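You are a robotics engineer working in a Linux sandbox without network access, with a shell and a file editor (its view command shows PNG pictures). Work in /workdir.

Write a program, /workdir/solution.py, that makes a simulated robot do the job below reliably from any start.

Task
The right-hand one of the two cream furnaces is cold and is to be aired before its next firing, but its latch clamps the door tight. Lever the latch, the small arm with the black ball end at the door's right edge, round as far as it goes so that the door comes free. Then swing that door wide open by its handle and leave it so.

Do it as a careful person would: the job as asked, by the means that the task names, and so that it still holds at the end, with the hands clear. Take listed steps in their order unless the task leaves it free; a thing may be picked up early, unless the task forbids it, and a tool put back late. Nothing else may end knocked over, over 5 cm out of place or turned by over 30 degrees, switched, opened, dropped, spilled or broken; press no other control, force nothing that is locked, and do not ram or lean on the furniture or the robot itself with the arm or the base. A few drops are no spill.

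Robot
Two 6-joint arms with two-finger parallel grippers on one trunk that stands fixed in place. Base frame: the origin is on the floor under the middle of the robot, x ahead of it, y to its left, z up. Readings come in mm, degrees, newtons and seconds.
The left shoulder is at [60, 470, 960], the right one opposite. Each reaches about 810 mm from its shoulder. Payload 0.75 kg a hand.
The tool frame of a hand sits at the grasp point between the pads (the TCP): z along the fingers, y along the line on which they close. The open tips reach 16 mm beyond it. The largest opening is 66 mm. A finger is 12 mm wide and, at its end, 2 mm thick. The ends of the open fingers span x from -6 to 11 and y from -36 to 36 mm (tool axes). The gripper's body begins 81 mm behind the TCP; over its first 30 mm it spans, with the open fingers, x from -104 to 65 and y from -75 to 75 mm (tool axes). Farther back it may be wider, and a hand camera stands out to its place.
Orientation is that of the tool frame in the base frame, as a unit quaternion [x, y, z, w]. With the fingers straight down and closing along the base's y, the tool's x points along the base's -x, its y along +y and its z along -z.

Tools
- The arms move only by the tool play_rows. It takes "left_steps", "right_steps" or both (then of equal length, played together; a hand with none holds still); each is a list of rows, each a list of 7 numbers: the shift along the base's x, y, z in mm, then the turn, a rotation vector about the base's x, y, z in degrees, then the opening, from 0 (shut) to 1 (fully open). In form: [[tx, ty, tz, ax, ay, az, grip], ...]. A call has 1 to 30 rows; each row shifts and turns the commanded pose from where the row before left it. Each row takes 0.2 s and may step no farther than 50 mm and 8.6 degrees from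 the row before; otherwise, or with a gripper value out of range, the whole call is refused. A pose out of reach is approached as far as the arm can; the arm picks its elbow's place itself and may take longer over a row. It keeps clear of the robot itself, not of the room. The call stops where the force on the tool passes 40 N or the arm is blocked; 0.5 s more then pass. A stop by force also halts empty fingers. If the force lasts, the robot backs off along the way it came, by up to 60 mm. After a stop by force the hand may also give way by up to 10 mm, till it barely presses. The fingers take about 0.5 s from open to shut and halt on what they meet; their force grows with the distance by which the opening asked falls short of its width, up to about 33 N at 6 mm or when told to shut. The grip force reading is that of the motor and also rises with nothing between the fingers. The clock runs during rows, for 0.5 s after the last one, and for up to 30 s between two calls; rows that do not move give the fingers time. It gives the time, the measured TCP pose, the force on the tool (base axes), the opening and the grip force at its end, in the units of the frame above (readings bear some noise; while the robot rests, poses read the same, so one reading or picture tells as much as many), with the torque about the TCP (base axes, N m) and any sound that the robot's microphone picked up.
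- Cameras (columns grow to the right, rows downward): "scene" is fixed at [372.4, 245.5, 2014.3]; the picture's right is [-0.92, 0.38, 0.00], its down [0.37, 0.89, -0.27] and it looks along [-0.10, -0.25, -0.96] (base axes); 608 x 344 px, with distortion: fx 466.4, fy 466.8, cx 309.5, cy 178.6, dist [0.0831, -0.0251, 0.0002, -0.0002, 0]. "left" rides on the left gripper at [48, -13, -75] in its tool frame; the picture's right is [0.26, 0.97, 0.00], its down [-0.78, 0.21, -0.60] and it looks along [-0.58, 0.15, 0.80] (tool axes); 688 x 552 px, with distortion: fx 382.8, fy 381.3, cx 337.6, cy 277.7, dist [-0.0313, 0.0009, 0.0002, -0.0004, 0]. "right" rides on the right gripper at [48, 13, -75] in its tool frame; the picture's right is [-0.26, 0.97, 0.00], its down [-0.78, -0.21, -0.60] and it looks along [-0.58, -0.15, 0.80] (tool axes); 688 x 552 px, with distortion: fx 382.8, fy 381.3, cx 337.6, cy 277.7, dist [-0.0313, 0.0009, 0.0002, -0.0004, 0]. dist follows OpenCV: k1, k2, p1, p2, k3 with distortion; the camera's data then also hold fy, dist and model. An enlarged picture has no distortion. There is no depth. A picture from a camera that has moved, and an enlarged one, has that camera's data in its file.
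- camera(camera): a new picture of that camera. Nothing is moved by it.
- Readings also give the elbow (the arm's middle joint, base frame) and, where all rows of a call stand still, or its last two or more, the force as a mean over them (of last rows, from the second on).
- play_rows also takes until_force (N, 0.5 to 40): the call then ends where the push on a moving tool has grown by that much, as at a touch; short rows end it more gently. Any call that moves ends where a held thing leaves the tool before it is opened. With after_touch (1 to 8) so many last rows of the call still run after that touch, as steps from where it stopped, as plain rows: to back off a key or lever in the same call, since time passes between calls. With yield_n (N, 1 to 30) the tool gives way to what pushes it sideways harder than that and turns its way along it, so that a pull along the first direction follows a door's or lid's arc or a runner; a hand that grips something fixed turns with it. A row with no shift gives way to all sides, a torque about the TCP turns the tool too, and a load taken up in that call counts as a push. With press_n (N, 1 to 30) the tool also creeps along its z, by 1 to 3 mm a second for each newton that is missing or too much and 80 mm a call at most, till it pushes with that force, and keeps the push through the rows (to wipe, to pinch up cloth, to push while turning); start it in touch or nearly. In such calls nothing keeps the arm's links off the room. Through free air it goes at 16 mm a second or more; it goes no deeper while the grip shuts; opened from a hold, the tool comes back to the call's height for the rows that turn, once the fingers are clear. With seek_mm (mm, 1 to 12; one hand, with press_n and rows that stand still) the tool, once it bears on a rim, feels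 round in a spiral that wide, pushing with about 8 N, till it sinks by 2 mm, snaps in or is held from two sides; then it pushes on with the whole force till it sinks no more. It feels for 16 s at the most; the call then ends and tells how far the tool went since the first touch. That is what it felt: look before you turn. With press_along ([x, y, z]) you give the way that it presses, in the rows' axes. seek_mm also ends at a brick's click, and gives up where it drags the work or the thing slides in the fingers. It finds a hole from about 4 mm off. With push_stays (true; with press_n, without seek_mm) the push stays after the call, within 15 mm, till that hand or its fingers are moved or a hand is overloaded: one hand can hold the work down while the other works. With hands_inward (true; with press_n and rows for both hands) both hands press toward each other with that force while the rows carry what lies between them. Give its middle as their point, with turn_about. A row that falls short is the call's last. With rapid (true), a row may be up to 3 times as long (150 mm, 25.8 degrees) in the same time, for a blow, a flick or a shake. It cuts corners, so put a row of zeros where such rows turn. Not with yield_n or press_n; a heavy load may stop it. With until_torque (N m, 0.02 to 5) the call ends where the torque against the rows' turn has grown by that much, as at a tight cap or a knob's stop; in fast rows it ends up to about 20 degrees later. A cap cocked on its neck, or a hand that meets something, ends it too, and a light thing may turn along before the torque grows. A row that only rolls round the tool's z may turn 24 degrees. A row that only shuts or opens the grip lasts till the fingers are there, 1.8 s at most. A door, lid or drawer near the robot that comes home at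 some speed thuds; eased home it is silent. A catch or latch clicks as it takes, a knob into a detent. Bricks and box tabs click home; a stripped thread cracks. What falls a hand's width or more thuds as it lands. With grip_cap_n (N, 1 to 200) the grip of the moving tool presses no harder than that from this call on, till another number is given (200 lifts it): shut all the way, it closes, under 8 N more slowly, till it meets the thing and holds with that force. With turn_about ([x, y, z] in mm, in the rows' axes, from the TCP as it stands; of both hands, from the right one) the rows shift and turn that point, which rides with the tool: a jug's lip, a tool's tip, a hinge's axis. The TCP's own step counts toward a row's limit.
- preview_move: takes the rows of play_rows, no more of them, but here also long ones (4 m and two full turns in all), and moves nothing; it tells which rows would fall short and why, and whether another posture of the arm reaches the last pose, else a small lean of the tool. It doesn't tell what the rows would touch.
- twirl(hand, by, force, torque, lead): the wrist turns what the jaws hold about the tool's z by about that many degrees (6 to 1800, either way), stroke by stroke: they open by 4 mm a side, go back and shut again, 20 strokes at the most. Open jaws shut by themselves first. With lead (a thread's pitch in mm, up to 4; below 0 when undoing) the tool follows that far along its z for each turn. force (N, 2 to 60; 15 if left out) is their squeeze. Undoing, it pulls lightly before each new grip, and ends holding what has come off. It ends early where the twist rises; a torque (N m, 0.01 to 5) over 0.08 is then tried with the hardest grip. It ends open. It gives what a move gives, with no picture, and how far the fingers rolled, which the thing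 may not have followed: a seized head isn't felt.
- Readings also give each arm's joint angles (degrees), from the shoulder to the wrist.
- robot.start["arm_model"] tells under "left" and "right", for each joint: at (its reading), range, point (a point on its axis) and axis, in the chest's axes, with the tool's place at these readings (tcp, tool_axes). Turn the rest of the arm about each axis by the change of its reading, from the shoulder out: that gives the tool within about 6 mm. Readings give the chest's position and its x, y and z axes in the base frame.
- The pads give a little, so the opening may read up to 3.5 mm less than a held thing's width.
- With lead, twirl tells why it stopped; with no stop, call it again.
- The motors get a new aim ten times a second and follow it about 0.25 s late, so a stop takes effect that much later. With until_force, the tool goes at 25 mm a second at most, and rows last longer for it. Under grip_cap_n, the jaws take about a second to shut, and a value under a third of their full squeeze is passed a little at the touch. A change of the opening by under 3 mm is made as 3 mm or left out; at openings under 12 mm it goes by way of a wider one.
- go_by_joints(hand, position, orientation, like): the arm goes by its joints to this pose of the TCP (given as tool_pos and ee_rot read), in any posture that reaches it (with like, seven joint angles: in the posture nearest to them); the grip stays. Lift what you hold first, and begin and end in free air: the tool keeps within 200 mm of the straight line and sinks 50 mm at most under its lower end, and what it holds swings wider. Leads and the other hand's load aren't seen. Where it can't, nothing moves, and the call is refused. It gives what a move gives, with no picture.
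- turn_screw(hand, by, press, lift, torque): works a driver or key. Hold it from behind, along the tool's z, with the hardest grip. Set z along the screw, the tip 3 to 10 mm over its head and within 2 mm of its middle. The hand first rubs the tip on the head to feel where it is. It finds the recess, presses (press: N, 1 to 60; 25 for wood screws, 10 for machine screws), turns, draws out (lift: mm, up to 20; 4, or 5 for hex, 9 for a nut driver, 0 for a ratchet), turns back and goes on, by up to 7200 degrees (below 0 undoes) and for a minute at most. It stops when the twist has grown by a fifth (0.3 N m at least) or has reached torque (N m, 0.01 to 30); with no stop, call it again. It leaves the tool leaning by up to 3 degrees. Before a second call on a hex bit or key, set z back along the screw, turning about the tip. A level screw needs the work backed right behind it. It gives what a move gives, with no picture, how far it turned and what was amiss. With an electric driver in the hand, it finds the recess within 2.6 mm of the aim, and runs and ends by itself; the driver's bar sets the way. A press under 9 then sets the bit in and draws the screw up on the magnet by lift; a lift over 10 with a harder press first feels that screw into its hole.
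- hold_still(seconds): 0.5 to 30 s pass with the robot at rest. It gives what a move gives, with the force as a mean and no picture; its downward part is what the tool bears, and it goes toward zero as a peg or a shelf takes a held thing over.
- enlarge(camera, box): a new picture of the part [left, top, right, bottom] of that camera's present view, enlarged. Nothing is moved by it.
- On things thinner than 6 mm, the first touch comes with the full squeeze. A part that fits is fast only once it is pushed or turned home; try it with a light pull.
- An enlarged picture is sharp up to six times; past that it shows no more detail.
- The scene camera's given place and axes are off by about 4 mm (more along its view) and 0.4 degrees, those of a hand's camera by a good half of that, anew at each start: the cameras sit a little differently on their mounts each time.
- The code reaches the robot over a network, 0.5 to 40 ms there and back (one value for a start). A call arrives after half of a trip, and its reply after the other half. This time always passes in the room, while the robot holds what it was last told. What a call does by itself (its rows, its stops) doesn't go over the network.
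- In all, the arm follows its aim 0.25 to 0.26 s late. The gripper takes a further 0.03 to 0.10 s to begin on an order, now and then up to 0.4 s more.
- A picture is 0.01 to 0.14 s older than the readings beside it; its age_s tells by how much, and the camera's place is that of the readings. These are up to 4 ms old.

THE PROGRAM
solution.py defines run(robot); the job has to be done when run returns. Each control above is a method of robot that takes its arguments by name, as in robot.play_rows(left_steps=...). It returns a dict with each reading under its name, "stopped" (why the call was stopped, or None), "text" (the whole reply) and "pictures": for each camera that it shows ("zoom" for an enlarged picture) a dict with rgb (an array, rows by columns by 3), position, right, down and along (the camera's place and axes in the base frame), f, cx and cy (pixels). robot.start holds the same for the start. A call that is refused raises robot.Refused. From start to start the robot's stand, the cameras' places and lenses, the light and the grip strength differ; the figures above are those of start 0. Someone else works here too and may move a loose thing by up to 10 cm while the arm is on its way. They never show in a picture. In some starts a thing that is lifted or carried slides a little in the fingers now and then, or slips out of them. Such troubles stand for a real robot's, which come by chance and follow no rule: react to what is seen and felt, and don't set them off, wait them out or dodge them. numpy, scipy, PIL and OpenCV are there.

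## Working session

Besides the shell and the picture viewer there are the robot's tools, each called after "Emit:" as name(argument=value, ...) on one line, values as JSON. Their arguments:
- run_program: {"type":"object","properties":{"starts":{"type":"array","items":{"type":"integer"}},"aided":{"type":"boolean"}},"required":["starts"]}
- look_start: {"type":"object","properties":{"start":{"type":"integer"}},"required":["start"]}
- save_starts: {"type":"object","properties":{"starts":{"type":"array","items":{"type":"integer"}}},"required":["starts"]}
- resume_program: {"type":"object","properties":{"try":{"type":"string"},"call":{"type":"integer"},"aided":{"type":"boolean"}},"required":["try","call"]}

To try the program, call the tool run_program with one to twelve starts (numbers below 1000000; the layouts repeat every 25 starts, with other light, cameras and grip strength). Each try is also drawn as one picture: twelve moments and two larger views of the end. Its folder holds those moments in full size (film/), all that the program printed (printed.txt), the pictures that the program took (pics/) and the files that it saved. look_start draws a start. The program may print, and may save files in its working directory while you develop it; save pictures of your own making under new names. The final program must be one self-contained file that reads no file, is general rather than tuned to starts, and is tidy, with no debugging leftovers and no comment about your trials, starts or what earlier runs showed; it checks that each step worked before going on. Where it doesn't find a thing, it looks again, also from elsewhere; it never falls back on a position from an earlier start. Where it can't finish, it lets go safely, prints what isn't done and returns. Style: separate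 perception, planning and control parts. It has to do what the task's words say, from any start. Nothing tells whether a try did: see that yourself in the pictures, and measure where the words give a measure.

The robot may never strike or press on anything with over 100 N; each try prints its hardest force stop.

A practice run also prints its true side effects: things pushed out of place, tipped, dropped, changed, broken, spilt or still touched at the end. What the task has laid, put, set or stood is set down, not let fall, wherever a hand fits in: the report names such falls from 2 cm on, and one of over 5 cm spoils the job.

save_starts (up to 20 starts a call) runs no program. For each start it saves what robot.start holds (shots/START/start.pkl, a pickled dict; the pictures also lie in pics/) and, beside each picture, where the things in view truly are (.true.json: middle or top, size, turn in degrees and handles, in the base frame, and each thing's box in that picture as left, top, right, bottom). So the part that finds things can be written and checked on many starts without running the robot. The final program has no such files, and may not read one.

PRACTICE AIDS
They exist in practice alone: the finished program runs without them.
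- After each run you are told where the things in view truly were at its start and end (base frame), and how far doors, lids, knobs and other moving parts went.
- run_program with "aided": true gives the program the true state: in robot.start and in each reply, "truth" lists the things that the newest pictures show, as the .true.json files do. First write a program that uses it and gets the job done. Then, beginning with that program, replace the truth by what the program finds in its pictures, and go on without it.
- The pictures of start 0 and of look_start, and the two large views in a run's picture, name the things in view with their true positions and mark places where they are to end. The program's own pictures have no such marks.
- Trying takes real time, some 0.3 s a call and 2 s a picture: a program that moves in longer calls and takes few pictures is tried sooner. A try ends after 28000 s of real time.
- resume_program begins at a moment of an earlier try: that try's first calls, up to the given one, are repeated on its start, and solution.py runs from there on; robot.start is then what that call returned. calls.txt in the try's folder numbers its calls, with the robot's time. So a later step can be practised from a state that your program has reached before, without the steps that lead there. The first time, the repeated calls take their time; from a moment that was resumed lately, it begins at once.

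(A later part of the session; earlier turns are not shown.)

```bash
cd /workdir && cat src/c_plan.py
```

```text
# ----------------------------------------------------------------------------- planning

REST = np.array([-55., -45, 112, 0, 110, 0])
STANDOFF, BACK_OFF = 70.0, 45.0
HANDLE_GAP, RELEASE_GAP, GRIP_BACK = 32.0, 20.0, 3.0
LATCH_LAG, LATCH_SLIP = 15.0, 60.0
UNKNOWN_BEYOND, LEAN_LIMIT = 310.0, -76.0
DEGREE_WORTH, HOLD_COST, LEAST_GAIN = 60.0, 180.0, 3.0


def box_distance(points, frame, boxes):
    """Distance from each point to the nearest of some boxes; negative inside."""
    local = np.moveaxis(place(inverse(frame), points), -1, 0)
    distances = []
    for low, high in boxes:
        x, y, z = (np.maximum(a - v, v - b) for a, b, v in zip(low, high, local))
        outside = np.sqrt(np.maximum(x, 0) ** 2 + np.maximum(y, 0) ** 2 + np.maximum(z, 0) ** 2)
        distances.append(outside + np.minimum(np.maximum(np.maximum(x, y), z), 0))
    return np.min(distances, 0)


def sphere_distance(points, centres, radii):
    """Distance from each point to the nearest of some spheres."""
    return (cdist(points.reshape(-1, 3), centres) - radii).min(1).reshape(points.shape[:-1])


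class Room:
    """What one arm has to keep clear of: the furnaces, the robot's deck, itself and the other arm."""

    def __init__(self, hand, furnace, other_joints, refused=()):
        self.hand, self.furnace, self.refused = hand, furnace, refused
        self.other = hull(link_frames("left" if hand == "right" else "right", other_joints), FULL_GAP)

    def clearance(self, joints, gap=FULL_GAP, door=None, working=False):
        """Free distance round the arm; the joints' limits and postures that the robot refused count as obstacles too.

        A working hand may have its fingers on the handle or the latch.
        """
        result = np.full(joints.shape[:-1], -1000.0)
        valid = joint_room(joints) > -5
        if not valid.any():
            return result
        joints = joints[valid]
        frames = link_frames(self.hand, joints)
        centres, radii = hull(frames, gap)
        if self.furnace is None:
            distance = UNKNOWN_BEYOND - centres[..., 0]
        else:
            frame = self.furnace.frame
            leaf = frame @ door_frame(self.furnace.door if door is None else door)
            distance = np.minimum(box_distance(centres, frame @ NEIGHBOUR, LATCH_BOXES + [BEHIND_FRONT, LEAF_BOX, HANDLE_BOX]),
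                                  box_distance(centres, leaf, DOOR_BOXES))
            grips = np.minimum(box_distance(centres, frame, LATCH_BOXES), box_distance(centres, leaf, [HANDLE_BOX]))
            if working:
                distance[:, FINGER_ENDS] += 8
                grips[:, FINGERS] = np.inf
            distance = np.minimum(distance, grips)
        distance = np.minimum(distance, ELBOW_ROOM - np.abs(centres[..., 1]))
        distance[:, BELOW_ELBOW] = np.minimum(distance, box_distance(centres, pose(), ROBOT_BOXES))[:, BELOW_ELBOW]
        for part, keep_off in ((GRIPPER_BODY, 26), (FINGERS, 3)):
            distance[:, part] = np.minimum(distance[:, part], box_distance(centres[:, part], frames[0], UPPER_ARM_BOXES) - keep_off)
        limits = [4 * joint_room(joints) - 6, 4 * (joints[:, 1] - LEAN_LIMIT), wrist_reach(joints) + 60]
        limits += [4 * np.abs(joints - posture).max(1) - 20 for posture in self.refused]
        result[valid] = np.min([(np.minimum(distance, sphere_distance(centres, *self.other)) - radii).min(1), *limits], 0)
        return result


def route(room, start, goal, gap):
    """Joint waypoints from start to goal that keep clear of the room."""
    ends = room.clearance(np.array([start, goal]), gap)
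    margin = min(35, max(ends.max() - 8, 15))

    def free(a, b):
        line = np.linspace(a, b, int(np.abs(b - a).max() / 4) + 2)
        from_ends = np.abs(line[:, None] - np.array([start, goal])).max(2)
        wanted = np.minimum(ends + from_ends, np.maximum(ends, 10) + 0.3 * from_ends).min(1) - 3
        return (room.clearance(line, gap) >= np.minimum(wanted, margin)).all()

    def length(path):
        return np.linalg.norm(np.diff(path, axis=0) * (1, 1, 1, 0.4, 0.5, 0.2), axis=1).sum()

    if free(start, goal):
        return [goal]
    random = np.random.default_rng(0)
    vias = start + random.random((900, 1)) * (goal - start) + random.normal(size=(900, 6)) * random.uniform(5, 60, (900, 1))
    vias = sorted(vias[room.clearance(vias, gap) > margin], key=lambda via: length([start, via, goal]))
    firsts, lasts = [], []
    for via in vias:
        first, last = free(start, via), free(via, goal)
        if first and last:
            return [via, goal]
        firsts, lasts = firsts + [via] * int(first), lasts + [via] * int(last)
    for pair in sorted(itertools.product(firsts[:30], lasts[:30]), key=lambda pair: length([start, *pair, goal])):
        if free(*pair):
            return [*pair, goal]
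    raise Failed(f"the {room.hand} arm finds no free way")


def strain(joints):
    """How near postures come to a joint limit, a stretched elbow or a straight wrist."""
    shortfalls = [(15 - joint_room(joints)) / 5, (60 - joints[..., 2]) / 10, (30 - np.abs(joints[..., 4])) / 8]
    return np.nan_to_num((np.maximum(shortfalls, 0) ** 2).sum(0), nan=np.inf)


def easiest(room, tools, joints, margin):
    """The free posture for one of these tool poses that is most easily taken from the present one."""
    options = postures(room.hand, tools).reshape(-1, 6)
    options = options[room.clearance(options) > margin]
    if not len(options):
        raise Failed(f"the {room.hand} arm finds no free posture")
    return options[(strain(options) + np.abs(options - joints).sum(1) / 100).argmin()]


def viewpoints(room, picture, parts):
    """Postures from which the hand's camera sees these parts of the furnace well: the best first, each unlike the others."""
    furnace = room.furnace
    grid = np.array(list(itertools.product((150, 240, 330), range(-560, 141, 100), range(-60, 61, 20), (-90, 0, 90))), float)
    spots = np.stack([grid[:, 0], furnace.frame[1, 3] + grid[:, 1], np.full(len(grid), furnace.frame[2, 3] + 30)], 1)
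    tools = aim(spots, grid[:, 2], 20, grid[:, 3])
    options = postures(room.hand, tools)
    effort = np.where(room.clearance(options) > 40, strain(options) + np.abs(options - REST).sum(-1) / 400, np.inf)
    rated = []
    for tool, joints, efforts in zip(tools, options, effort):
        if efforts.min() < 2:
            camera = tool @ picture.mount
            points, _, weights, part = furnace.outline(camera[:3, 3])
            seen = place(inverse(camera) @ furnace.frame, points)
            worth = weights * np.isin(part, parts) * picture.shows(seen) * np.minimum(1, 320 / np.linalg.norm(seen, axis=1))
            rated.append((worth.sum() - 10 * efforts.min(), joints[efforts.argmin()]))
    chosen = []
    for _, joints in sorted(rated, key=lambda entry: -entry[0]):
        if all(np.abs(joints - other).max() > 40 for other in chosen):
            chosen.append(joints)
    return chosen


def latch_grip(furnace, angle, back=0.0, roll=0.0):
    """Tool pose at the ball: fingers along the latch's axis, closing along the ball's way."""
    return furnace.frame @ latch_frame(angle) @ aim((-back, 0, 0), 0, 0, roll - 90)


def plan_latch(room, angle):
    """The posture in front of the ball, and the hand's roll, from which the wrist can turn the latch to its stop."""
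    best = (np.inf, None, None)
    for roll in (-LATCH_LAG, 180 - LATCH_LAG):
        turns = np.linspace(angle, LATCH_TRAVEL, 13)
        tools = [latch_grip(room.furnace, angle, back, roll) for back in (STANDOFF, STANDOFF / 2)]
        tools += [latch_grip(room.furnace, a, 0, roll + slip) for a, slip in zip(turns, np.linspace(0, LATCH_SLIP, 13))]
        paths = postures(room.hand, np.array(tools))
        smooth = np.abs(np.diff(paths, axis=0)).max((0, 2)) < 40
        costs = np.where(smooth & (room.clearance(paths, 40, working=True).min(0) > 0), strain(paths).sum(0) + abs(roll) / 45, np.inf)
        if costs.min() < best[0]:
            best = (costs.min(), paths[0, costs.argmin()], roll)
    if best[1] is None:
        raise Failed("the latch is out of reach")
    return best[1:]


def handle_grip(furnace, door, slant, pitch, roll, back=0.0):
    """Tool pose at the handle; slant is the fingers' heading against the door's normal."""
    return furnace.frame @ door_frame(door) @ aim(HANDLE, slant, pitch, roll) @ shift(z=-back - GRIP_BACK)


class Swing:
    """One hold on the handle: the door angles passed, the hand's slant at each, and the posture to begin from."""

    def __init__(self, angles, slants, pitch, roll, standoff):
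        self.angles, self.slants, self.pitch, self.roll, self.standoff = angles, slants, pitch, roll, standoff

    def grip(self, furnace, door, back=0.0):
        return handle_grip(furnace, door, np.interp(door, self.angles, self.slants), self.pitch, self.roll, back)


def plan_swing(room, limit):
    """The first of the holds on the handle that open the door farthest, up to a limit; None if none is worth taking.

    The handle is a round bar, so the hand may slant on it as the door turns. Dynamic programming, from the limit
    backward, picks that slant and the angle at which to let go or to take a new hold.
    """
    furnace = room.furnace
    angles = np.linspace(furnace.door, limit, max(2, int(limit - furnace.door) + 2))
    roll, pitch, slant = np.meshgrid((0., 180), (10., 20, 30, 40, 55), np.arange(-42., 43, 3), indexing="ij")

    def reachable(door, back, gap, among):
        joints = postures(room.hand, handle_grip(furnace, door, slant, pitch, roll, back))
        joints[~among] = np.nan
        return joints, room.clearance(joints, gap, door, working=True)

    def backed_off(joints, door, distances, gap, among):
        for back in distances:
            after, clearance = reachable(door, back, gap, among)
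            among, joints = among & (clearance > 10) & (np.abs(after - joints).max(-1) < 30), after
        return joints, among

    onward, later, value = [], np.full(slant.shape + (4, 6), np.nan), np.full(slant.shape + (4,), np.inf)
    for door in angles[::-1]:
        joints, clearance = reachable(door, 0, 6, np.ones(value.shape, bool))
        usable = (clearance > 10) & (joints[..., 2] > 35)
        cost = strain(joints) + (np.maximum(25 - clearance, 0) / 6) ** 2 + ((slant / 45) ** 2 + roll / 900)[..., None]
        choices = []
        for step in (-1, 0, 1):
            jump = np.abs(np.roll(later, -step, 2) - joints).max(-1)
            choices.append(np.where(jump < 10, np.roll(value, -step, 2) + abs(step) + (jump / 4) ** 2, np.inf))
        going_on = cost + np.min(choices, 0)
        square = usable & np.isfinite(going_on) & (np.abs(slant) <= 33)[..., None]
        standoff, can_come = backed_off(joints, door, (0, STANDOFF / 2, STANDOFF), HANDLE_GAP, square)
        new_hold = np.where(can_come, going_on + HOLD_COST + 15 * cost + (slant[..., None] / 5) ** 2, np.inf)
        letting_go = min(DEGREE_WORTH * (limit - door) * (1 + (limit - door) / 10), new_hold.min())
        can_leave = backed_off(joints, door, (BACK_OFF / 2, BACK_OFF), RELEASE_GAP, usable & ~(going_on < cost + letting_go))[1]
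        choices.append(np.where(can_leave, letting_go, np.inf))
        later, value = joints, np.where(usable, cost + np.min(choices, 0), np.inf)
        onward.insert(0, np.argmin(choices, 0))

    if np.isinf(new_hold.min()):
        return None
    r, p, s, branch = first = np.unravel_index(new_hold.argmin(), value.shape)
    slants = []
    for choice in onward:
        slants.append(slant[r, p, s])
        if choice[r, p, s, branch] == 3:
            break
        s += choice[r, p, s, branch] - 1
    angles = angles[:len(slants)]
    return Swing(angles, slants, pitch[r, p, 0], roll[r, p, 0], standoff[first]) if np.ptp(angles) > LEAST_GAIN else None


def lookout(room, swing):
    """The posture from which to see the handle before a hold: the standoff itself, unless the camera looks down there."""
    if not swing.roll:
        return swing.standoff
    rolls = np.array([0., -45, 45])
    return easiest(room, handle_grip(room.furnace, swing.angles[0], swing.slants[0], swing.pitch, rolls, STANDOFF + 40), swing.standoff, 15)
```

```bash
cd /workdir && cat src/d_ctl.py src/e_job.py
```

```text
# ----------------------------------------------------------------------------- control

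WEIGHT_AID = np.array([0, 0, 3.0])
EMPTY_GAP = 2.0


class Arm:
    """Moves one arm. Its poses and joints are the readings as corrected by the survey."""

    def __init__(self, robot, hand, survey):
        self.robot, self.hand, self.survey = robot, hand, survey
        self.reading = robot.start
        self.command = self.read_tool
        self.opening = FULL_GAP
        self.fell_short = False
        self.refused = []

    @property
    def read_tool(self):
        rotation = Rotation.from_quat(self.reading[self.hand + "_ee_rot"]).as_matrix()
        return pose(self.reading[self.hand + "_tool_pos"], rotation)

    @property
    def read_joints(self):
        return np.delete(self.reading[self.hand + "_joint angles"], 2)

    @property
    def joints(self):
        return self.read_joints + self.survey.offsets[self.hand]

    @property
    def tool(self):
        return tool_pose(self.hand, self.joints) @ inverse(tool_pose(self.hand, self.read_joints)) @ self.read_tool

    @property
    def gap(self):
        return self.reading[self.hand + "_finger_gap"]

    def picture(self):
        data = self.robot.camera(camera=self.hand)["pictures"][self.hand]
        return Picture(data, self.read_tool, self.tool, self.gap)

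    def accept(self, reading, command):
        """Take in a reply; True unless the move was stopped or fell short."""
        self.reading = reading
        self.fell_short = "out of reach" in reading["text"]
        done = not (reading["stopped"] or self.fell_short)
        self.command = command if done else self.read_tool
        return done

    def go(self, goal):
        """Go to a posture by the joints, in pieces short enough to stay on the straight line; False if one is refused."""
        pieces = int(np.abs((goal - self.joints) * (1, 1, 1, 0.7, 0.7, 0.5)).max() / 35) + 1
        for joints in np.linspace(self.joints, goal, pieces + 1)[1:] - self.survey.offsets[self.hand]:
            joints = np.clip(joints, JOINT_RANGE[:, 0] + 1, JOINT_RANGE[:, 1] - 1)
            tool = tool_pose(self.hand, joints)
            try:
                reading = self.robot.go_by_joints(
                    hand=self.hand, position=tool[:3, 3].tolist(), like=np.insert(joints, 2, 0).tolist(),
                    orientation=Rotation.from_matrix(tool[:3, :3]).as_quat().tolist())
            except self.robot.Refused:
                self.refused.append(joints + self.survey.offsets[self.hand])
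                return False
            if not self.accept(reading, tool):
                raise Failed(f"the {self.hand} arm was stopped on its way")
        return True

    def play(self, command, row_length=10.0, rest=0):
        """Move the commanded pose along a straight line, then stand still for some rows."""
        move, twist = command[:3, 3] - self.command[:3, 3], turn_of(command @ inverse(self.command))
        count = min(int(max(np.linalg.norm(move) / row_length, np.linalg.norm(twist) / 6)) + 1, 30 - rest)
        grip = self.opening / FULL_GAP
        rows = [[*(move / count).tolist(), *(twist / count).tolist(), grip]] * count + [[0] * 6 + [grip]] * rest
        return self.accept(self.robot.play_rows(**{self.hand + "_steps": rows}), command)

    def set_opening(self, gap):
        self.opening = gap
        self.play(self.command, rest=3)

    def nudge(self, target, gain=1.0):
        """Move the command by what the tool lacks of a target, which keeps the allowance for the arm's sag."""
        tool = self.tool
        rotation = turn(gain * turn_of(target @ inverse(tool))) @ self.command
        return self.play(pose(self.command[:3, 3] + gain * (target[:3, 3] - tool[:3, 3]), rotation[:3, :3]))

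    def settle(self, target, tolerance=1.5):
        """Bring the tool to a nearby target; False if something is in the way."""
        for gain in (1, 0.8, 0.8, 0.8):
            if np.linalg.norm(target[:3, 3] - self.tool[:3, 3]) < tolerance:
                break
            if not self.nudge(target, gain):
                return False
        return True

    def push(self, target, force, row_length=10.0):
        """Head for a pose with the soft joints strained so that the hand pushes with a force there."""
        joints = yielded(self.hand, nearest_posture(self.hand, target, self.joints), force + WEIGHT_AID)
        return self.play(tool_pose(self.hand, joints - self.survey.offsets[self.hand]), row_length)

    def stiffness(self, direction):
        """Newtons for each millimetre that the tool is held back along a direction."""
        give = tool_pose(self.hand, yielded(self.hand, self.joints, direction)) - tool_pose(self.hand, self.joints)
        return 1 / (give[:3, 3] @ direction)

    def let_go(self, gap, back):
        """Stop pushing, open the fingers and draw them straight back."""
        self.push(self.tool, np.zeros(3))
        held = self.tool
        self.set_opening(gap)
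        for distance in (min(back, 25), back):
            self.nudge(held @ shift(z=-distance))


def lever_latch(arm, furnace):
    """With the ball in the fingers, turn the latch to its stop by wrist and arm together; returns the angle felt.

    The push along the ball's way grows while the latch lags behind the wrist and shrinks while it keeps up.
    """
    to_furnace = inverse(furnace.frame)
    taken = to_furnace @ arm.tool
    axis = taken[:3, 3] - (ball_at(furnace.latch) - LATCH_AXIS)
    angle, roll, force, stalls = furnace.latch, 0.0, 12.0, 0
    while stalls < (2 if angle > LATCH_TRAVEL - 25 else 5) and roll < angle - furnace.latch + LATCH_SLIP and arm.gap > 22:
        ahead = turn(X, angle + 7)[:3, :3]
        wrist = turn(X, roll + 12) @ taken
        arm.push(furnace.frame @ pose(axis + CRANK * ahead[:, 1], wrist[:3, :3]), force * furnace.frame[:3, :3] @ ahead[:, 2], 20)
        now = to_furnace @ arm.tool
        crank = now[:3, 3] - axis
        advance = wrap(np.degrees(np.arctan2(crank[2], crank[1])) - angle)
        angle, roll = angle + advance, roll + turn_of(now @ inverse(turn(X, roll) @ taken))[0]
        stalls = stalls + 1 if advance < 2.5 else 0
        force = np.clip(force + np.clip(0.7 * (8 - advance), -2, 3), 6, 22)
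    return angle


def swing_door(arm, furnace, swing):
    """With the handle in the fingers, lead the door along its arc; returns the angle reached.

    Each step starts from where the hand is, so no strain builds up against the hinge.
    """
    to_furnace = inverse(furnace.frame)
    taken = place(to_furnace, arm.tool[:3, 3])
    radius = np.linalg.norm(taken[:2])
    to_stop = swing.angles[-1] > DOOR_TRAVEL - 1
    end = swing.angles[-1] + (4 if to_stop else 0)
    angle, force, stalls = furnace.door, 3.0, 0
    while angle < end - 0.7 and stalls < (1 if angle > DOOR_TRAVEL - 3 else 7):
        spot = place(to_furnace, arm.tool[:3, 3])
        spot[2] = taken[2]
        way = furnace.frame[:3, :3] @ unit(np.cross(spot, Z))
        stiffness = arm.stiffness(way)
        careful = stalls or angle < 3 or angle > DOOR_TRAVEL - 9
        step = min(np.clip(10 / stiffness, 4, 12) if careful else 24, np.radians(end - angle) * radius)
        ahead = np.degrees(step / radius)
        target = pose(place(furnace.frame @ door_frame(ahead), spot), swing.grip(furnace, angle + ahead)[:3, :3])
        arm.push(target, force * way, 8)
        if arm.gap < EMPTY_GAP:
            break
        now = place(to_furnace, arm.tool[:3, 3])
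        advance = np.degrees(np.arctan2(np.cross(now, spot)[2], now[:2] @ spot[:2]))
        angle += advance
        if arm.fell_short:
            break
        stalls = stalls + 1 if advance < 0.3 * ahead else 0
        force = np.clip(force + np.clip(0.6 * stiffness * np.radians(0.85 * ahead - advance) * radius, -5, 4), 0, 28)
    return angle


# ----------------------------------------------------------------------------- the job

SEARCH_POSES = [[((240, -330, 1110), -35), ((190, -270, 1110), 0)],
                [((250, -560, 1130), -45), ((220, -420, 1080), -10), ((190, -150, 1080), -10)],
                [((170, -10, 1110), 0)]]
HANDOVER = 28.0
LATCH_DONE = LATCH_TRAVEL - 6
WIDE_OPEN = 0.85 * DOOR_TRAVEL


class Job:
    def __init__(self, robot):
        self.survey = Survey()
        self.left, self.right = (Arm(robot, hand, self.survey) for hand in ("left", "right"))
        self.furnace = None
        self.holding = None
        self.undone = ["the latch is not levered round", "the door is not swung wide open"]

    def room(self, arm):
        return Room(arm.hand, self.furnace, (self.right if arm is self.left else self.left).joints, arm.refused)

    def travel(self, arm, goal):
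        for _ in range(4):
            if all(arm.go(waypoint) for waypoint in route(self.room(arm), arm.joints, goal, max(arm.opening, arm.gap))):
                return
        raise Failed(f"the {arm.hand} arm refuses to go where it is needed")

    def rest(self, arm):
        self.travel(arm, REST)

    def note(self, arm, seen):
        """Add a sighting to the survey; returns it as seen with the arm's new corrections."""
        from_tool = inverse(arm.tool) @ seen.frame
        self.survey.add(arm.hand, arm.read_joints, from_tool)
        self.furnace = Furnace(self.survey.frame, seen.door, seen.latch)
        return Furnace(arm.tool @ from_tool, seen.door, seen.latch, seen.match)

    def look(self, arm, door_doubt=0.01, latch_doubt=0.01):
        """The furnace as this hand's camera sees it now, or None."""
        picture = arm.picture()
        place_doubt, turn_doubt = (5, 1.5) if self.survey.count(arm.hand) else (12, 3.5)
        for factor in (1, 2):
            doubt = factor * np.array([place_doubt] * 3 + [turn_doubt] * 3 + [door_doubt, latch_doubt])
            seen = fit_furnace(picture, self.furnace, arm.tool[:3, 3], doubt, 700 * factor)
            if seen.match > FAIR_MATCH:
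                return self.note(arm, seen) if seen.door < 1 else seen
        return None

    def look_around(self, arm, parts, wanted=1, **doubts):
        """Look from the best viewpoints until enough of them have shown the furnace; returns the last sighting."""
        for joints in viewpoints(self.room(arm), arm.picture(), parts)[:wanted + 3]:
            self.travel(arm, joints)
            seen = self.look(arm, **doubts)
            wanted -= seen is not None
            if not wanted:
                return seen
        raise Failed(f"the {arm.hand} camera does not make out the furnace")

    def find_furnace(self):
        """Draw both arms in, find the right-hand furnace, and survey it with both cameras."""
        for arm in (self.left, self.right):
            arm.go(np.concatenate([arm.joints[:1], REST[1:5], arm.joints[5:]]))
            arm.go(REST)
        arm, found = self.right, []
        for group in SEARCH_POSES:
            for position, heading in group:
                self.travel(arm, easiest(self.room(arm), aim(position, heading, 20, -90), arm.joints, 20))
                found += [(furnace, arm.read_joints, arm.tool) for furnace in furnaces_in(arm.picture())]
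            if found:
                break
        else:
            raise Failed("no furnace was found")
        rightmost = min(furnace.frame[1, 3] for furnace, _, _ in found)
        for furnace, joints, tool in found:
            if furnace.frame[1, 3] < rightmost + 200:
                self.survey.add("right", joints, inverse(tool) @ furnace.frame)
        self.furnace = Furnace(self.survey.frame)
        self.look_around(self.left, (0, 1, 2, 3), wanted=2)
        self.rest(self.left)

    def see_latch(self):
        """Measure the latch's angle from in front of its axis."""
        arm = self.right
        views = self.furnace.frame @ aim(LATCH_AXIS + (-STANDOFF - 30, 10, 0), 0, 5, -90)
        self.travel(arm, easiest(self.room(arm), views, arm.joints, 15))
        return self.look(arm, latch_doubt=20) or self.look_around(arm, (1, 3), latch_doubt=30)

    def take_ball(self):
        """Centre the fingers on the ball by sight and shut them; returns the furnace as seen, or None on a miss."""
        arm = self.right
        standoff, roll = plan_latch(self.room(arm), self.furnace.latch)
        self.travel(arm, standoff)
        seen = self.look(arm) or self.furnace
        for back in (30, 0, 0, 0, 0, 0, 0):
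            ball = find_ball(arm.picture(), seen.ball())
            if ball is not None:
                seen = Furnace(pose(ball - seen.ball()) @ seen.frame, seen.door, seen.latch)
            target = latch_grip(seen, seen.latch, back, roll)
            if not back and (np.abs(place(inverse(arm.tool), seen.ball())) < (1.5, 3, 3)).all():
                break
            arm.nudge(target, 0.9)
        self.holding = arm
        arm.set_opening(0)
        return seen if 27 < arm.gap < 38 else None

    def free_latch(self):
        for _ in range(5):
            seen = self.take_ball()
            if seen:
                self.furnace.latch = lever_latch(self.right, seen)
            self.release(FULL_GAP, STANDOFF)
            if self.see_latch().latch > LATCH_DONE:
                return
        raise Failed("the latch does not go round to its stop")

    def take_handle(self, arm, swing):
        """Bring the fingers round the handle by sight and shut them; returns the furnace as seen, or None on a miss."""
        self.travel(arm, lookout(self.room(arm), swing))
        arm.set_opening(FULL_GAP)
        seen = self.look(arm, door_doubt=2 if self.furnace.door > 1 else 0.01)
        if not seen:
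            return None
        arm.set_opening(HANDLE_GAP)
        self.travel(arm, swing.standoff)
        self.holding = arm
        arm.settle(swing.grip(seen, seen.door, 25), 2)
        arm.settle(swing.grip(seen, seen.door), 2)
        arm.set_opening(0)
        return seen if EMPTY_GAP < arm.gap < 16 else None

    def pull_door(self, arm, limit):
        """Swing the door toward a limit with one hand, hold after hold, until no further hold is worth taking."""
        for _ in range(3):
            swing = plan_swing(self.room(arm), limit)
            seen = swing and self.take_handle(arm, swing)
            if seen:
                self.furnace.door = swing_door(arm, seen, swing)
            self.release(RELEASE_GAP, BACK_OFF)
            if not seen:
                break
        self.rest(arm)
        arm.set_opening(FULL_GAP)

    def open_door(self):
        """The right hand pulls the door ajar, the left one swings it wide, and the right camera checks it."""
        for _ in range(4):
            if self.furnace.door < HANDOVER / 2:
                self.pull_door(self.right, HANDOVER)
            if self.furnace.door > HANDOVER / 2:
                self.pull_door(self.left, DOOR_TRAVEL)
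            self.furnace.door = max(self.look_around(self.right, (1, 2), door_doubt=4).door, 0)
            self.rest(self.right)
            if self.furnace.door > WIDE_OPEN and plan_swing(self.room(self.left), DOOR_TRAVEL) is None:
                return
        if self.furnace.door < WIDE_OPEN:
            raise Failed("the door does not come wide open")

    def release(self, gap, back):
        arm, self.holding = self.holding, None
        if arm:
            arm.let_go(gap, back)

    def withdraw(self):
        """Let go and draw the arms in, as far as that is safe."""
        try:
            self.release(min(self.holding.gap + 14, FULL_GAP) if self.holding else FULL_GAP, BACK_OFF)
            self.rest(self.right)
            self.rest(self.left)
        except Failed as failure:
            print(f"The arms stay where they are: {failure}.")

    def persist(self, step, tries=3):
        """Do a step; if it fails, let go and try it anew from where things stand."""
        for _ in range(tries - 1):
            try:
                return step()
            except Failed as failure:
                print(f"Trying again, because {failure}.")
                self.withdraw()
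        return step()

    def do(self):
        self.persist(self.find_furnace, 2)
        self.persist(self.free_latch)
        self.undone.pop(0)
        self.persist(self.open_door)
        self.undone.pop(0)


def run(robot):
    job = Job(robot)
    try:
        job.do()
        print(f"Done: the latch is at {job.furnace.latch:.0f} degrees and the door stands open at {job.furnace.door:.0f}.")
    except (Failed, robot.Refused) as failure:
        job.withdraw()
        print(f"Not done, because {failure}: {' and '.join(job.undone)}.")
```

```bash
cd /workdir && cat src/b_perc.py
```

```text
# ----------------------------------------------------------------------------- perception

DIRECTIONS = 12
LABEL_CHANNEL = DIRECTIONS
SURE_MATCH, FAIR_MATCH = 0.68, 0.55
LABEL = np.array([(-30, -108.3, -112), (-30, -24.2, -112), (-30, -24.2, -35.8), (-30, -108.3, -35.8)])
DOOR_FACE = [(-26.5, -354.5, -113), (-26.5, -18, -113), (-26.5, -18, 129), (-26.5, -354.5, 129)]
DOOR_BACK = [(22, -18, -113), (22, -355.5, -113), (22, -355.5, 125), (22, -18, 125)]
BODY_FRONT = [(33.3, y, z) for y, z in ((-412.2, 211.8), (-412.2, -183.6), (-399.6, -277), (-352.2, -277),
                                        (-327.7, -183.6), (-52.7, -183.6), (-28.3, -277), (19.1, -277),
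                                        (31.9, -183.6), (31.9, 211.8), (-412.2, 211.8))]
LATCH_BLOCK = [(9, -413.3, -33), (9, -386.4, -33), (9, -386.4, 52), (9, -413.3, 52), (9, -413.3, -33)]


def samples(lines, spacing):
    """Points along polylines, with the line's direction at each."""
    points, along = [], []
    for line in lines:
        for a, b in zip(np.array(line[:-1], float), np.array(line[1:], float)):
            count = max(2, int(np.linalg.norm(b - a) / spacing))
            points += list(a + np.outer((np.arange(count) + 0.5) / count, b - a))
            along += [unit(b - a)] * count
    return np.array(points), np.array(along)


def hidden(eye, points, box):
    """Whether a box stands between the eye and each point."""
    low, high = np.array(box[0]) + 7, np.array(box[1]) - 7
    ends = (np.stack([low, high])[:, None] - eye) / (points - eye + 1e-9)
    enter, leave = ends.min(0).max(1), ends.max(0).min(1)
    return (enter < leave) & (enter < 1) & (leave > 0)


class Picture:
    """A hand camera's picture, with maps of the distance to its edges."""

    def __init__(self, data, read_tool, tool, gap):
        axes = Rotation.from_matrix(np.array([data["right"], data["down"], data["along"]]).T).as_matrix()
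        self.mount = inverse(read_tool) @ pose(data["position"], axes)
        self.camera, self.tool = tool @ self.mount, tool
        self.focal, self.centre = np.array([data["f"], data.get("fy", data["f"])]), np.array([data["cx"], data["cy"]])
        matrix = np.array([[self.focal[0], 0, self.centre[0]], [0, self.focal[1], self.centre[1]], [0, 0, 1]])
        self.rgb = cv2.undistort(np.ascontiguousarray(data["rgb"]), matrix, np.array(data.get("dist", np.zeros(5)), float))
        self.grey = cv2.GaussianBlur(self.rgb.astype(np.float32).mean(2), (0, 0), 0.8)
        self.free = self.beside_fingers(gap)
        self.maps = None

    def project(self, points):
        """Pixels of points given in the camera's frame."""
        return points[..., :2] / np.maximum(points[..., 2:], 1e-3) * self.focal + self.centre

    def rays(self, pixels):
        return unit(np.concatenate([(pixels - self.centre) / self.focal, np.ones(pixels.shape[:-1] + (1,))], -1))

    def beside_fingers(self, gap):
        free = np.zeros(self.grey.shape, np.uint8)
        free[6:-6, 6:-6] = 1
        for side in (-1, 1):
            corners = [(x, side * (gap / 2 + y), z) for xs, ys, z in (((-7, 11), (0, 4), 17), ((-22, 14), (0, 46), -62))
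                       for x in xs for y in ys]
            outline = self.project(place(inverse(self.mount), corners))
            cv2.fillConvexPoly(free, cv2.convexHull(outline.round().astype(np.int32)), 0)
        return cv2.erode(free, np.ones((9, 9), np.uint8)) > 0

    def shows(self, points):
        """Whether points given in the camera's frame fall in the picture, beside the fingers."""
        pixels = np.clip(self.project(points), 0, np.array(self.grey.shape[::-1]) - 1).astype(int)
        return self.free[pixels[..., 1], pixels[..., 0]]

    def edges(self):
        """For each direction, where a straight edge of that direction runs."""
        rows, columns = np.mgrid[-16:17, -16:17]
        angles = np.arange(DIRECTIONS) * np.pi / DIRECTIONS
        strengths = []
        for angle in angles:
            along = columns * np.cos(angle) + rows * np.sin(angle)
            across = rows * np.cos(angle) - columns * np.sin(angle)
            kernel = across * np.exp(-across ** 2 / 4 - along ** 2 / 90)
            strengths.append(np.abs(cv2.filter2D(self.grey, -1, kernel / np.abs(kernel).sum())))
        strongest = np.max(strengths, 0)
        floor = np.maximum(5.5 * np.median(np.array(strengths)[:, self.free]), 0.65 * strongest)
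        found = []
        for angle, strength in zip(angles, strengths):
            step = (int(round(np.cos(angle))), -int(round(np.sin(angle))))
            crest = (strength >= np.roll(strength, step, (0, 1))) & (strength >= np.roll(strength, np.negative(step), (0, 1)))
            found.append(crest & (strength > floor) & self.free)
        return found

    def label_outline(self):
        red, green, blue = cv2.GaussianBlur(self.rgb.astype(np.float32), (0, 0), 1).transpose(2, 0, 1) + 4
        yellow = ((blue < 0.58 * green) & (green > 0.68 * red) & (green < 1.1 * red) & (green > 35)).astype(np.uint8)
        contours = cv2.findContours(yellow, cv2.RETR_EXTERNAL, cv2.CHAIN_APPROX_SIMPLE)[0]
        hulls = [cv2.convexHull(contour) for contour in contours if cv2.contourArea(contour) > 150]
        return cv2.polylines(np.zeros_like(yellow), hulls, True, 1) > 0

    def distances(self, pixels, channels):
        """Distance from each pixel to the nearest edge of its channel; NaN where nothing can be seen."""
        if self.maps is None:
            self.maps = np.array([cv2.distanceTransform((~mask).astype(np.uint8), cv2.DIST_L2, 3)
                                  for mask in self.edges() + [self.label_outline()]])
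            self.maps[:, ~self.free] = np.nan
        pixels = np.clip(pixels + 0.5, 0, np.array(self.grey.shape[::-1]) - 1).astype(int)
        return self.maps[channels, pixels[..., 1], pixels[..., 0]]


def measure_ball(picture, centre, spread=0.4):
    """Fit the ball's outline near a guess in the camera's frame: its centre and the share of the outline found."""
    random = np.random.default_rng(0)
    around = np.linspace(0, 2 * np.pi, 72, endpoint=False)[:, None, None]
    for width in (spread, 0.2):
        axis, size = unit(centre), np.arcsin(min(BALL_RADIUS / np.linalg.norm(centre), 0.6))
        side = unit(np.cross(axis, Y))
        cone = size * np.linspace(1 - width, 1 + width, 61)[:, None]
        rays = axis * np.cos(cone) + (np.cos(around) * side + np.sin(around) * np.cross(axis, side)) * np.sin(cone)
        levels = map_coordinates(picture.grey, picture.project(rays).transpose(2, 0, 1)[::-1], order=1, mode="nearest")
        rim = rays[np.arange(len(rays)), np.gradient(levels, axis=1).argmax(1)]
        triples = rim[random.random((200, len(rim))).argsort(1)[:, :3]]
        normals = unit(np.cross(triples[:, 1] - triples[:, 0], triples[:, 2] - triples[:, 0]))
        angles = np.arccos(np.clip(np.abs(normals @ rim.T), 0, 1))
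        own = np.arccos(np.clip(np.abs((normals * triples[:, 0]).sum(1)), 0, 1))
        agree = np.abs(angles - own[:, None]) < max(0.8 / picture.focal[0], 0.025 * size)
        agree = agree[agree.sum(1).argmax()]
        plane = np.linalg.lstsq(rim[agree], np.ones(agree.sum()), rcond=None)[0]
        centre = unit(plane) * BALL_RADIUS / np.sqrt(max(1 - 1 / (plane @ plane), 1e-6))
    return centre, agree.mean()


def darkness(picture, radius):
    """How much darker a disc of that radius is than its surroundings, at each pixel."""
    reach = int(1.5 * radius)
    distance = np.hypot(*np.mgrid[-reach:reach + 1, -reach:reach + 1]) / radius
    ring, disc = (distance > 1.1) & (distance < 1.45), distance < 0.9
    return cv2.filter2D(np.log(picture.grey + 10), -1, ring / ring.sum() - disc / disc.sum())


def find_ball(picture, guess):
    """The ball's place near where it is expected, or None."""
    centre = place(inverse(picture.camera), guess)
    radius = BALL_RADIUS / np.linalg.norm(centre) * picture.focal[0]
    rows, columns = np.indices(picture.grey.shape)
    column, row = picture.project(centre)
    score = np.where(np.hypot(columns - column, rows - row) < 1.8 * radius + 15, darkness(picture, radius), -np.inf)
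    pixel = np.array(np.unravel_index(score.argmax(), score.shape)[::-1], float)
    found, share = measure_ball(picture, picture.rays(pixel) * np.linalg.norm(centre))
    return place(picture.camera, found) if share > 0.5 and np.linalg.norm(found - centre) < 45 else None


def all_balls(picture):
    """Places of all dark round things that could be a latch's ball."""
    balls = []
    for radius in (8, 11, 15, 20, 27, 36, 48):
        score = darkness(picture, radius)
        peaks = (score >= cv2.dilate(score, np.ones((2 * radius + 1,) * 2, np.uint8))) & (score > 0.5) & picture.free
        for pixel in np.argwhere(peaks)[:, ::-1].astype(float):
            centre, share = measure_ball(picture, picture.rays(pixel) * BALL_RADIUS / radius * picture.focal[0])
            ball = place(picture.camera, centre)
            if share > 0.55 and np.linalg.norm(centre) < 900 and all(np.linalg.norm(ball - b) > 60 for b in balls):
                balls.append(ball)
    return balls


class Furnace:
    """Where a furnace stands, and how far its door and its latch are turned."""

    def __init__(self, frame, door=0.0, latch=0.0, match=0.0):
        self.frame, self.door, self.latch, self.match = frame, door, latch, match

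    def ball(self):
        return place(self.frame, ball_at(self.latch))

    def handle(self):
        return place(self.frame @ door_frame(self.door), HANDLE)

    def outline(self, eye):
        """The edges seen from a place: points, directions, weights and part (body, door, label, ball)."""
        eye = place(inverse(self.frame), eye)
        door = door_frame(self.door)
        bar, upright = samples([[HANDLE - 24 * Z, HANDLE + 24 * Z]], 6)
        rim = 4 * unit(np.cross(HANDLE - place(inverse(door), eye), Z))
        sight = unit(ball_at(self.latch) - eye)
        spokes = turn(sight, np.arange(0, 360, 20.0))[:, :3, :3] @ unit(np.cross(sight, Z))
        groups = [(*samples([BODY_FRONT], 14), 1, 0), (*samples([LATCH_BLOCK], 10), 1, 0),
                  (*samples([DOOR_FACE + DOOR_FACE[:1], DOOR_BACK], 10), 1, 1),
                  (*samples([[DOOR_FACE[0], DOOR_BACK[1]], [DOOR_FACE[3], DOOR_BACK[2]]], 10), 1, 1),
                  (bar + rim, upright, 1.5, 1), (bar - rim, upright, 1.5, 1),
                  (*samples([list(LABEL) + [LABEL[0]]], 12), 2, 2),
                  (ball_at(self.latch) + BALL_RADIUS * spokes, np.cross(sight, spokes), 2, 3)]
        points, along = (np.concatenate([group[i] for group in groups]) for i in (0, 1))
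        weights, parts = (np.concatenate([np.full(len(group[0]), group[i]) for group in groups]) for i in (2, 3))
        swings = (parts == 1) | (parts == 2)
        points[swings], along[swings] = place(door, points[swings]), place(door, along[swings])
        seen = ~hidden(place(inverse(door), eye), place(inverse(door), points), LEAF_BOX)
        seen &= ~hidden(eye, points, BODY_BOX)
        return points[seen], along[seen], weights[seen], parts[seen]


def fit_furnace(picture, guess, pivot, doubt, count=700, rounds=22):
    """Fit the furnace's edges to a picture by a narrowing random search round a guess.

    doubt gives the guess's standard errors: shift (3), turn about the pivot (3), door and latch.
    """
    random, doubt = np.random.default_rng(0), np.array(doubt, float)
    to_camera = inverse(picture.camera)

    def frames(change):
        return pose(pivot + change[..., :3]) @ turn(change[..., 3:6]) @ pose(-pivot) @ guess.frame

    def furnace(change):
        return Furnace(frames(change), guess.door + change[6], guess.latch + change[7])

    def misses(middle, changes):
        now = furnace(middle)
        points, along, weights, parts = now.outline(picture.camera[:3, 3])
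        ends = picture.project(place(to_camera @ now.frame, np.stack([points, points + along])))
        slope = np.arctan2(*(ends[1] - ends[0]).T[::-1])
        channels = np.where(parts == 2, LABEL_CHANNEL, np.round(slope / np.pi * DIRECTIONS).astype(int) % DIRECTIONS)
        body = to_camera @ frames(changes)
        door = body @ door_frame(changes[:, 6] - middle[6])
        ball = body @ pose(ball_at(guess.latch + changes[:, 7]) - ball_at(now.latch))
        seen = np.concatenate([place(frame, points[parts == i]) for i, frame in enumerate((body, door, door, ball))], 1)
        return picture.distances(picture.project(seen), channels), weights

    def costs(middle, trials, reach):
        distances, weights = misses(middle * doubt, trials * doubt)
        return np.nan_to_num(distances / (distances + reach), nan=0.55) @ weights + 0.7 * (trials ** 2).sum(1)

    middle, spread = np.zeros(8), np.eye(8)
    for reach in np.geomspace(20, 2, rounds):
        trials = random.multivariate_normal(middle, spread, count)
        best = trials[costs(middle, trials, reach).argsort()[:count // 12]]
        spread = 0.75 * (best - middle).T @ (best - middle) / len(best) + 0.25 * spread
        middle = best.mean(0)
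    found = furnace(middle * doubt)
    distances, weights = misses(middle * doubt, (middle * doubt)[None])
    found.match = (distances[0] < 2.5) @ weights / max(np.isfinite(distances[0]) @ weights, 80)
    return found


def furnaces_in(picture):
    """All furnaces with a shut door that a picture shows."""
    found = []
    for ball in all_balls(picture):
        if 900 < ball[2] < 1250:
            guess = Furnace(pose(ball - ball_at(0)))
            found.append(fit_furnace(picture, guess, ball, (12, 12, 12, 3, 3, 6, 0.01, 0.01)))
    return [furnace for furnace in found if furnace.match > SURE_MATCH]


class Survey:
    """Works out the furnace's place and the errors of the joint readings from all sightings together."""

    OFFSET_DOUBT = np.array([1.5, 0.7, 0.7, 2, 1.5, 4])

    def __init__(self):
        self.sightings = []
        self.offsets = {"left": np.zeros(6), "right": np.zeros(6)}
        self.frame = None

    def add(self, hand, read_joints, furnace_from_tool):
        self.sightings.append((hand, read_joints, furnace_from_tool))
        first = tool_pose(hand, read_joints) @ furnace_from_tool
        origin = pose(first[:3, 3]) if self.frame is None else self.frame

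        def unpack(values):
            return {"left": values[:6], "right": values[6:12]}, origin @ pose(values[12:15]) @ turn(Z, values[15])

        def errors(values):
            offsets, frame = unpack(values)
            out = [values[:6] / self.OFFSET_DOUBT, values[6:12] / self.OFFSET_DOUBT]
            for side, joints, seen in self.sightings:
                error = seen @ inverse(frame) @ tool_pose(side, joints + offsets[side])
                out += [error[:3, 3] / 3.5, turn_of(error) / 0.5]
            return np.concatenate(out)

        start = np.concatenate([self.offsets["left"], self.offsets["right"], np.zeros(4)])
        self.offsets, self.frame = unpack(least_squares(errors, start, loss="soft_l1", f_scale=1.5).x)

    def count(self, hand):
        return sum(side == hand for side, _, _ in self.sightings)
```

```bash
cd /workdir && cat dev/explore5.py dev/lib.py dev/hooks.py dev/brief.sh dev/fits.py; ls; ls runs 2>/dev/null | tail -5
```

```text
exec(open('/workdir/dev/lib.py').read())
rng=np.random.default_rng(1)
for name,xy in (('C',(396,295)),)*6+(('A',(596,245)),('B',(546,245)),('D',(596,195))):
  d0=28+rng.normal();xy=xy+rng.normal(size=2)*4;z=1066+rng.normal()*3;q=REST;print(name,xy)
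  while d0<109:
    F=Furnace(shift(*xy,z),d0,120)
    room=Room('left',F,REST)
    t=time.time();S=plan_swing(room,110)
    if S is None: break
    l=lookout(room,S);t=time.time();r=route(room,q,l,20 if d0>40 else 66);r2=route(room,l,S.standoff,32)
    print('   %.1f'%d0,'end %.1f'%S.angles[-1],'pitch',S.pitch,'roll',S.roll,'slants',np.array(S.slants)[[0,-1]],'route',np.array(r).round().tolist(),len(r2),'t %.1f'%(time.time()-t))
    q=S.standoff
    for a in S.angles: q=nearest_posture('left',S.grip(F,a),q)
    q=nearest_posture('left',S.grip(F,a,BACK_OFF),q)
    d0=S.angles[-1]
  F=Furnace(shift(*xy,z),d0,120);print('   home',np.array(route(Room('left',F,REST),q,REST,20)).round().tolist())
import pickle,time,glob,sys,os
for f in sorted(glob.glob('/workdir/src/[a-e]_*.py')): exec(open(f).read())
from PIL import Image
np.set_printoptions(precision=1,suppress=True,linewidth=220)
def overlay(P,F,gain=1.3,col=(255,0,0),img=None,mask=True):
    o=np.clip(P.rgb*gain,0,255).astype(np.uint8) if img is None else img
    if img is None and mask: o[~P.free]=o[~P.free]//2+np.array([0,0,60],np.uint8)
    pts,al,w,parts=F.outline(P.camera[:3,3]);c=place(inverse(P.camera)@F.frame,pts)
    for p in P.project(c[c[:,2]>5]):
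        if np.abs(p).max()<2000: cv2.circle(o,(int(round(p[0]*4)),int(round(p[1]*4))),5,col,-1,cv2.LINE_AA,2)
    return o
def mont(ims,n,f='/tmp/m.png',s=1):
    ims=list(ims)+[np.zeros_like(ims[0])]*(-len(ims)%n)
    m=np.vstack([np.hstack(ims[i:i+n]) for i in range(0,len(ims),n)])
    if s!=1: m=cv2.resize(m,None,fx=s,fy=s,interpolation=cv2.INTER_AREA)
    Image.fromarray(m).save(f)


# ---- development hooks
import pickle as _pk, time as _tm
np.set_printoptions(precision=1,suppress=True,linewidth=250)
_out=open('out.txt','w');_S=dict(n=0,tag='')
def dbg(*a): print(*a,file=_out);_out.flush()
def _truth(r):
    T={t['name']:t for t in r.get('truth',[])}
    return 'L',T.get('right furnace latch',{}).get('now'),'D',T.get('right furnace door',{}).get('now')
_acc=Arm.accept
def _accept(s,r,c):
    ok=_acc(s,r,c);h=s.hand
    dbg(' ',h[0],_S['tag'],'t',r['clock'],'p',s.tool[:3,3],'lag',c[:3,3]-s.read_tool[:3,3],'F',r[h+'_contact_force'],'gap',s.gap,'q',s.read_joints.round(),*_truth(r),'STOP '+r['stopped'][:150] if r['stopped'] else '');_S['tag']=''
    if 'short' in r['text']: dbg('     TEXT STOP',[l[:160] for l in r['text'].split('\n') if 'short' in l][:2])
    return ok
Arm.accept=_accept
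_push=Arm.push
def _p(s,t,f,*a):
    _S['tag']='push%.1f'%np.linalg.norm(f);return _push(s,t,f,*a)
Arm.push=_p
_fit=fit_furnace
def fit_furnace(P,guess,pivot,doubt,*a,**k):
    F=_fit(P,guess,pivot,doubt,*a,**k)
    if F.match>0.55 or doubt[0]!=12 or doubt[5]!=6:
        _S['n']+=1;n=_S['n']
        dbg('FIT',n,'match %.2f door %.1f latch %.1f'%(F.match,F.door,F.latch),'guess %.1f %.1f'%(guess.door,guess.latch),'dhandle',F.handle()-guess.handle(),'drot',turn_of(F.frame@inverse(guess.frame)),'at',F.frame[:3,3])
        o=np.clip(P.rgb*1.3,0,255).astype(np.uint8);pts=F.outline(P.camera[:3,3])[0];c=place(inverse(P.camera)@F.frame,pts)
        for p in P.project(c[c[:,2]>5]):
            if np.abs(p).max()<2000: cv2.circle(o,(int(round(p[0]*4)),int(round(p[1]*4))),5,(255,0,0),-1,cv2.LINE_AA,2)
        cv2.putText(o,'%d m%.2f d%.1f l%.1f'%(n,F.match,F.door,F.latch),(10,540),0,.8,(0,255,0),2);cv2.imwrite('fit%02d.jpg'%n,o[...,::-1])
        m=P.maps;P.maps=None;g=P.grey;P.grey=None;_pk.dump((P.__dict__,guess.__dict__,pivot,doubt,F.__dict__),open('fit%02d.pkl'%n,'wb'));P.maps=m;P.grey=g
    return F
_fb=find_ball
def find_ball(P,g):
    b=_fb(P,g);dbg('BALL',None if b is None else place(inverse(P.tool),b),'moved',None if b is None else b-g);return b
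def _wrap(cls,name):
    f=getattr(cls,name)
    def g(s,*a,**k):
        dbg('>>',name,*[x.hand if isinstance(x,Arm) else (x.angles[[0,-1]],x.pitch,x.roll,np.array(x.slants)[[0,-1]]) if isinstance(x,Swing) else x for x in a])
        r=f(s,*a,**k)
        if name in('find_furnace','free_latch','pull_door'): dbg('<<',name,s.furnace.frame[:3,3],turn_of(s.furnace.frame),s.furnace.door,s.furnace.latch,s.survey.offsets)
        return r
    setattr(cls,name,g)
for _n in ('find_furnace','free_latch','take_ball','see_latch','take_handle','pull_door','release','rest','look_around','withdraw'): _wrap(Job,_n)

_lg=Arm.let_go
def _letgo(s,*a):
    P=s.picture();_S['n']+=1;cv2.imwrite('fit%02d.jpg'%_S['n'],np.clip(P.rgb*1.4,0,255).astype(np.uint8)[...,::-1]);dbg('HELD',_S['n'])
    if s.gap>20: find_ball(P,s.tool[:3,3])
    return _lg(s,*a)
Arm.let_go=_letgo
#!/bin/bash
for d in "$@"; do echo "== $d"; grep -E 'FIT|BALL|push|STOP|TEXT|^<<|gap [0-9]\.' $d/out.txt | sed -E 's/ t [0-9.]+ p / /; s/lag \[[^]]*\] //; s/q \[[^]]*\]//; s/np.float64//g; s/array//g; s/ +/ /g' | cut -c1-170; done
import sys,glob,cv2,numpy as np
d=sys.argv[1];ns=sys.argv[2:]
fs=[f'{d}/fit{int(n):02d}.jpg' for n in ns] if ns else sorted(glob.glob(d+'/fit*.jpg'))
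ims=[cv2.imread(f) for f in fs];n=3 if len(ims)<=6 else 4
ims+=[np.zeros_like(ims[0])]*(-len(ims)%n)
m=np.vstack([np.hstack(ims[i:i+n]) for i in range(0,len(ims),n)])
s=min(1,1800/m.shape[1]);cv2.imwrite('/tmp/m.png',cv2.resize(m,None,fx=s,fy=s,interpolation=cv2.INTER_AREA))
__pycache__
build.sh
dev
last.sh
pics
runs
shots
solution.py
src
start0
021_start3
022_start3
023_start1
023_start2
024_start2
```

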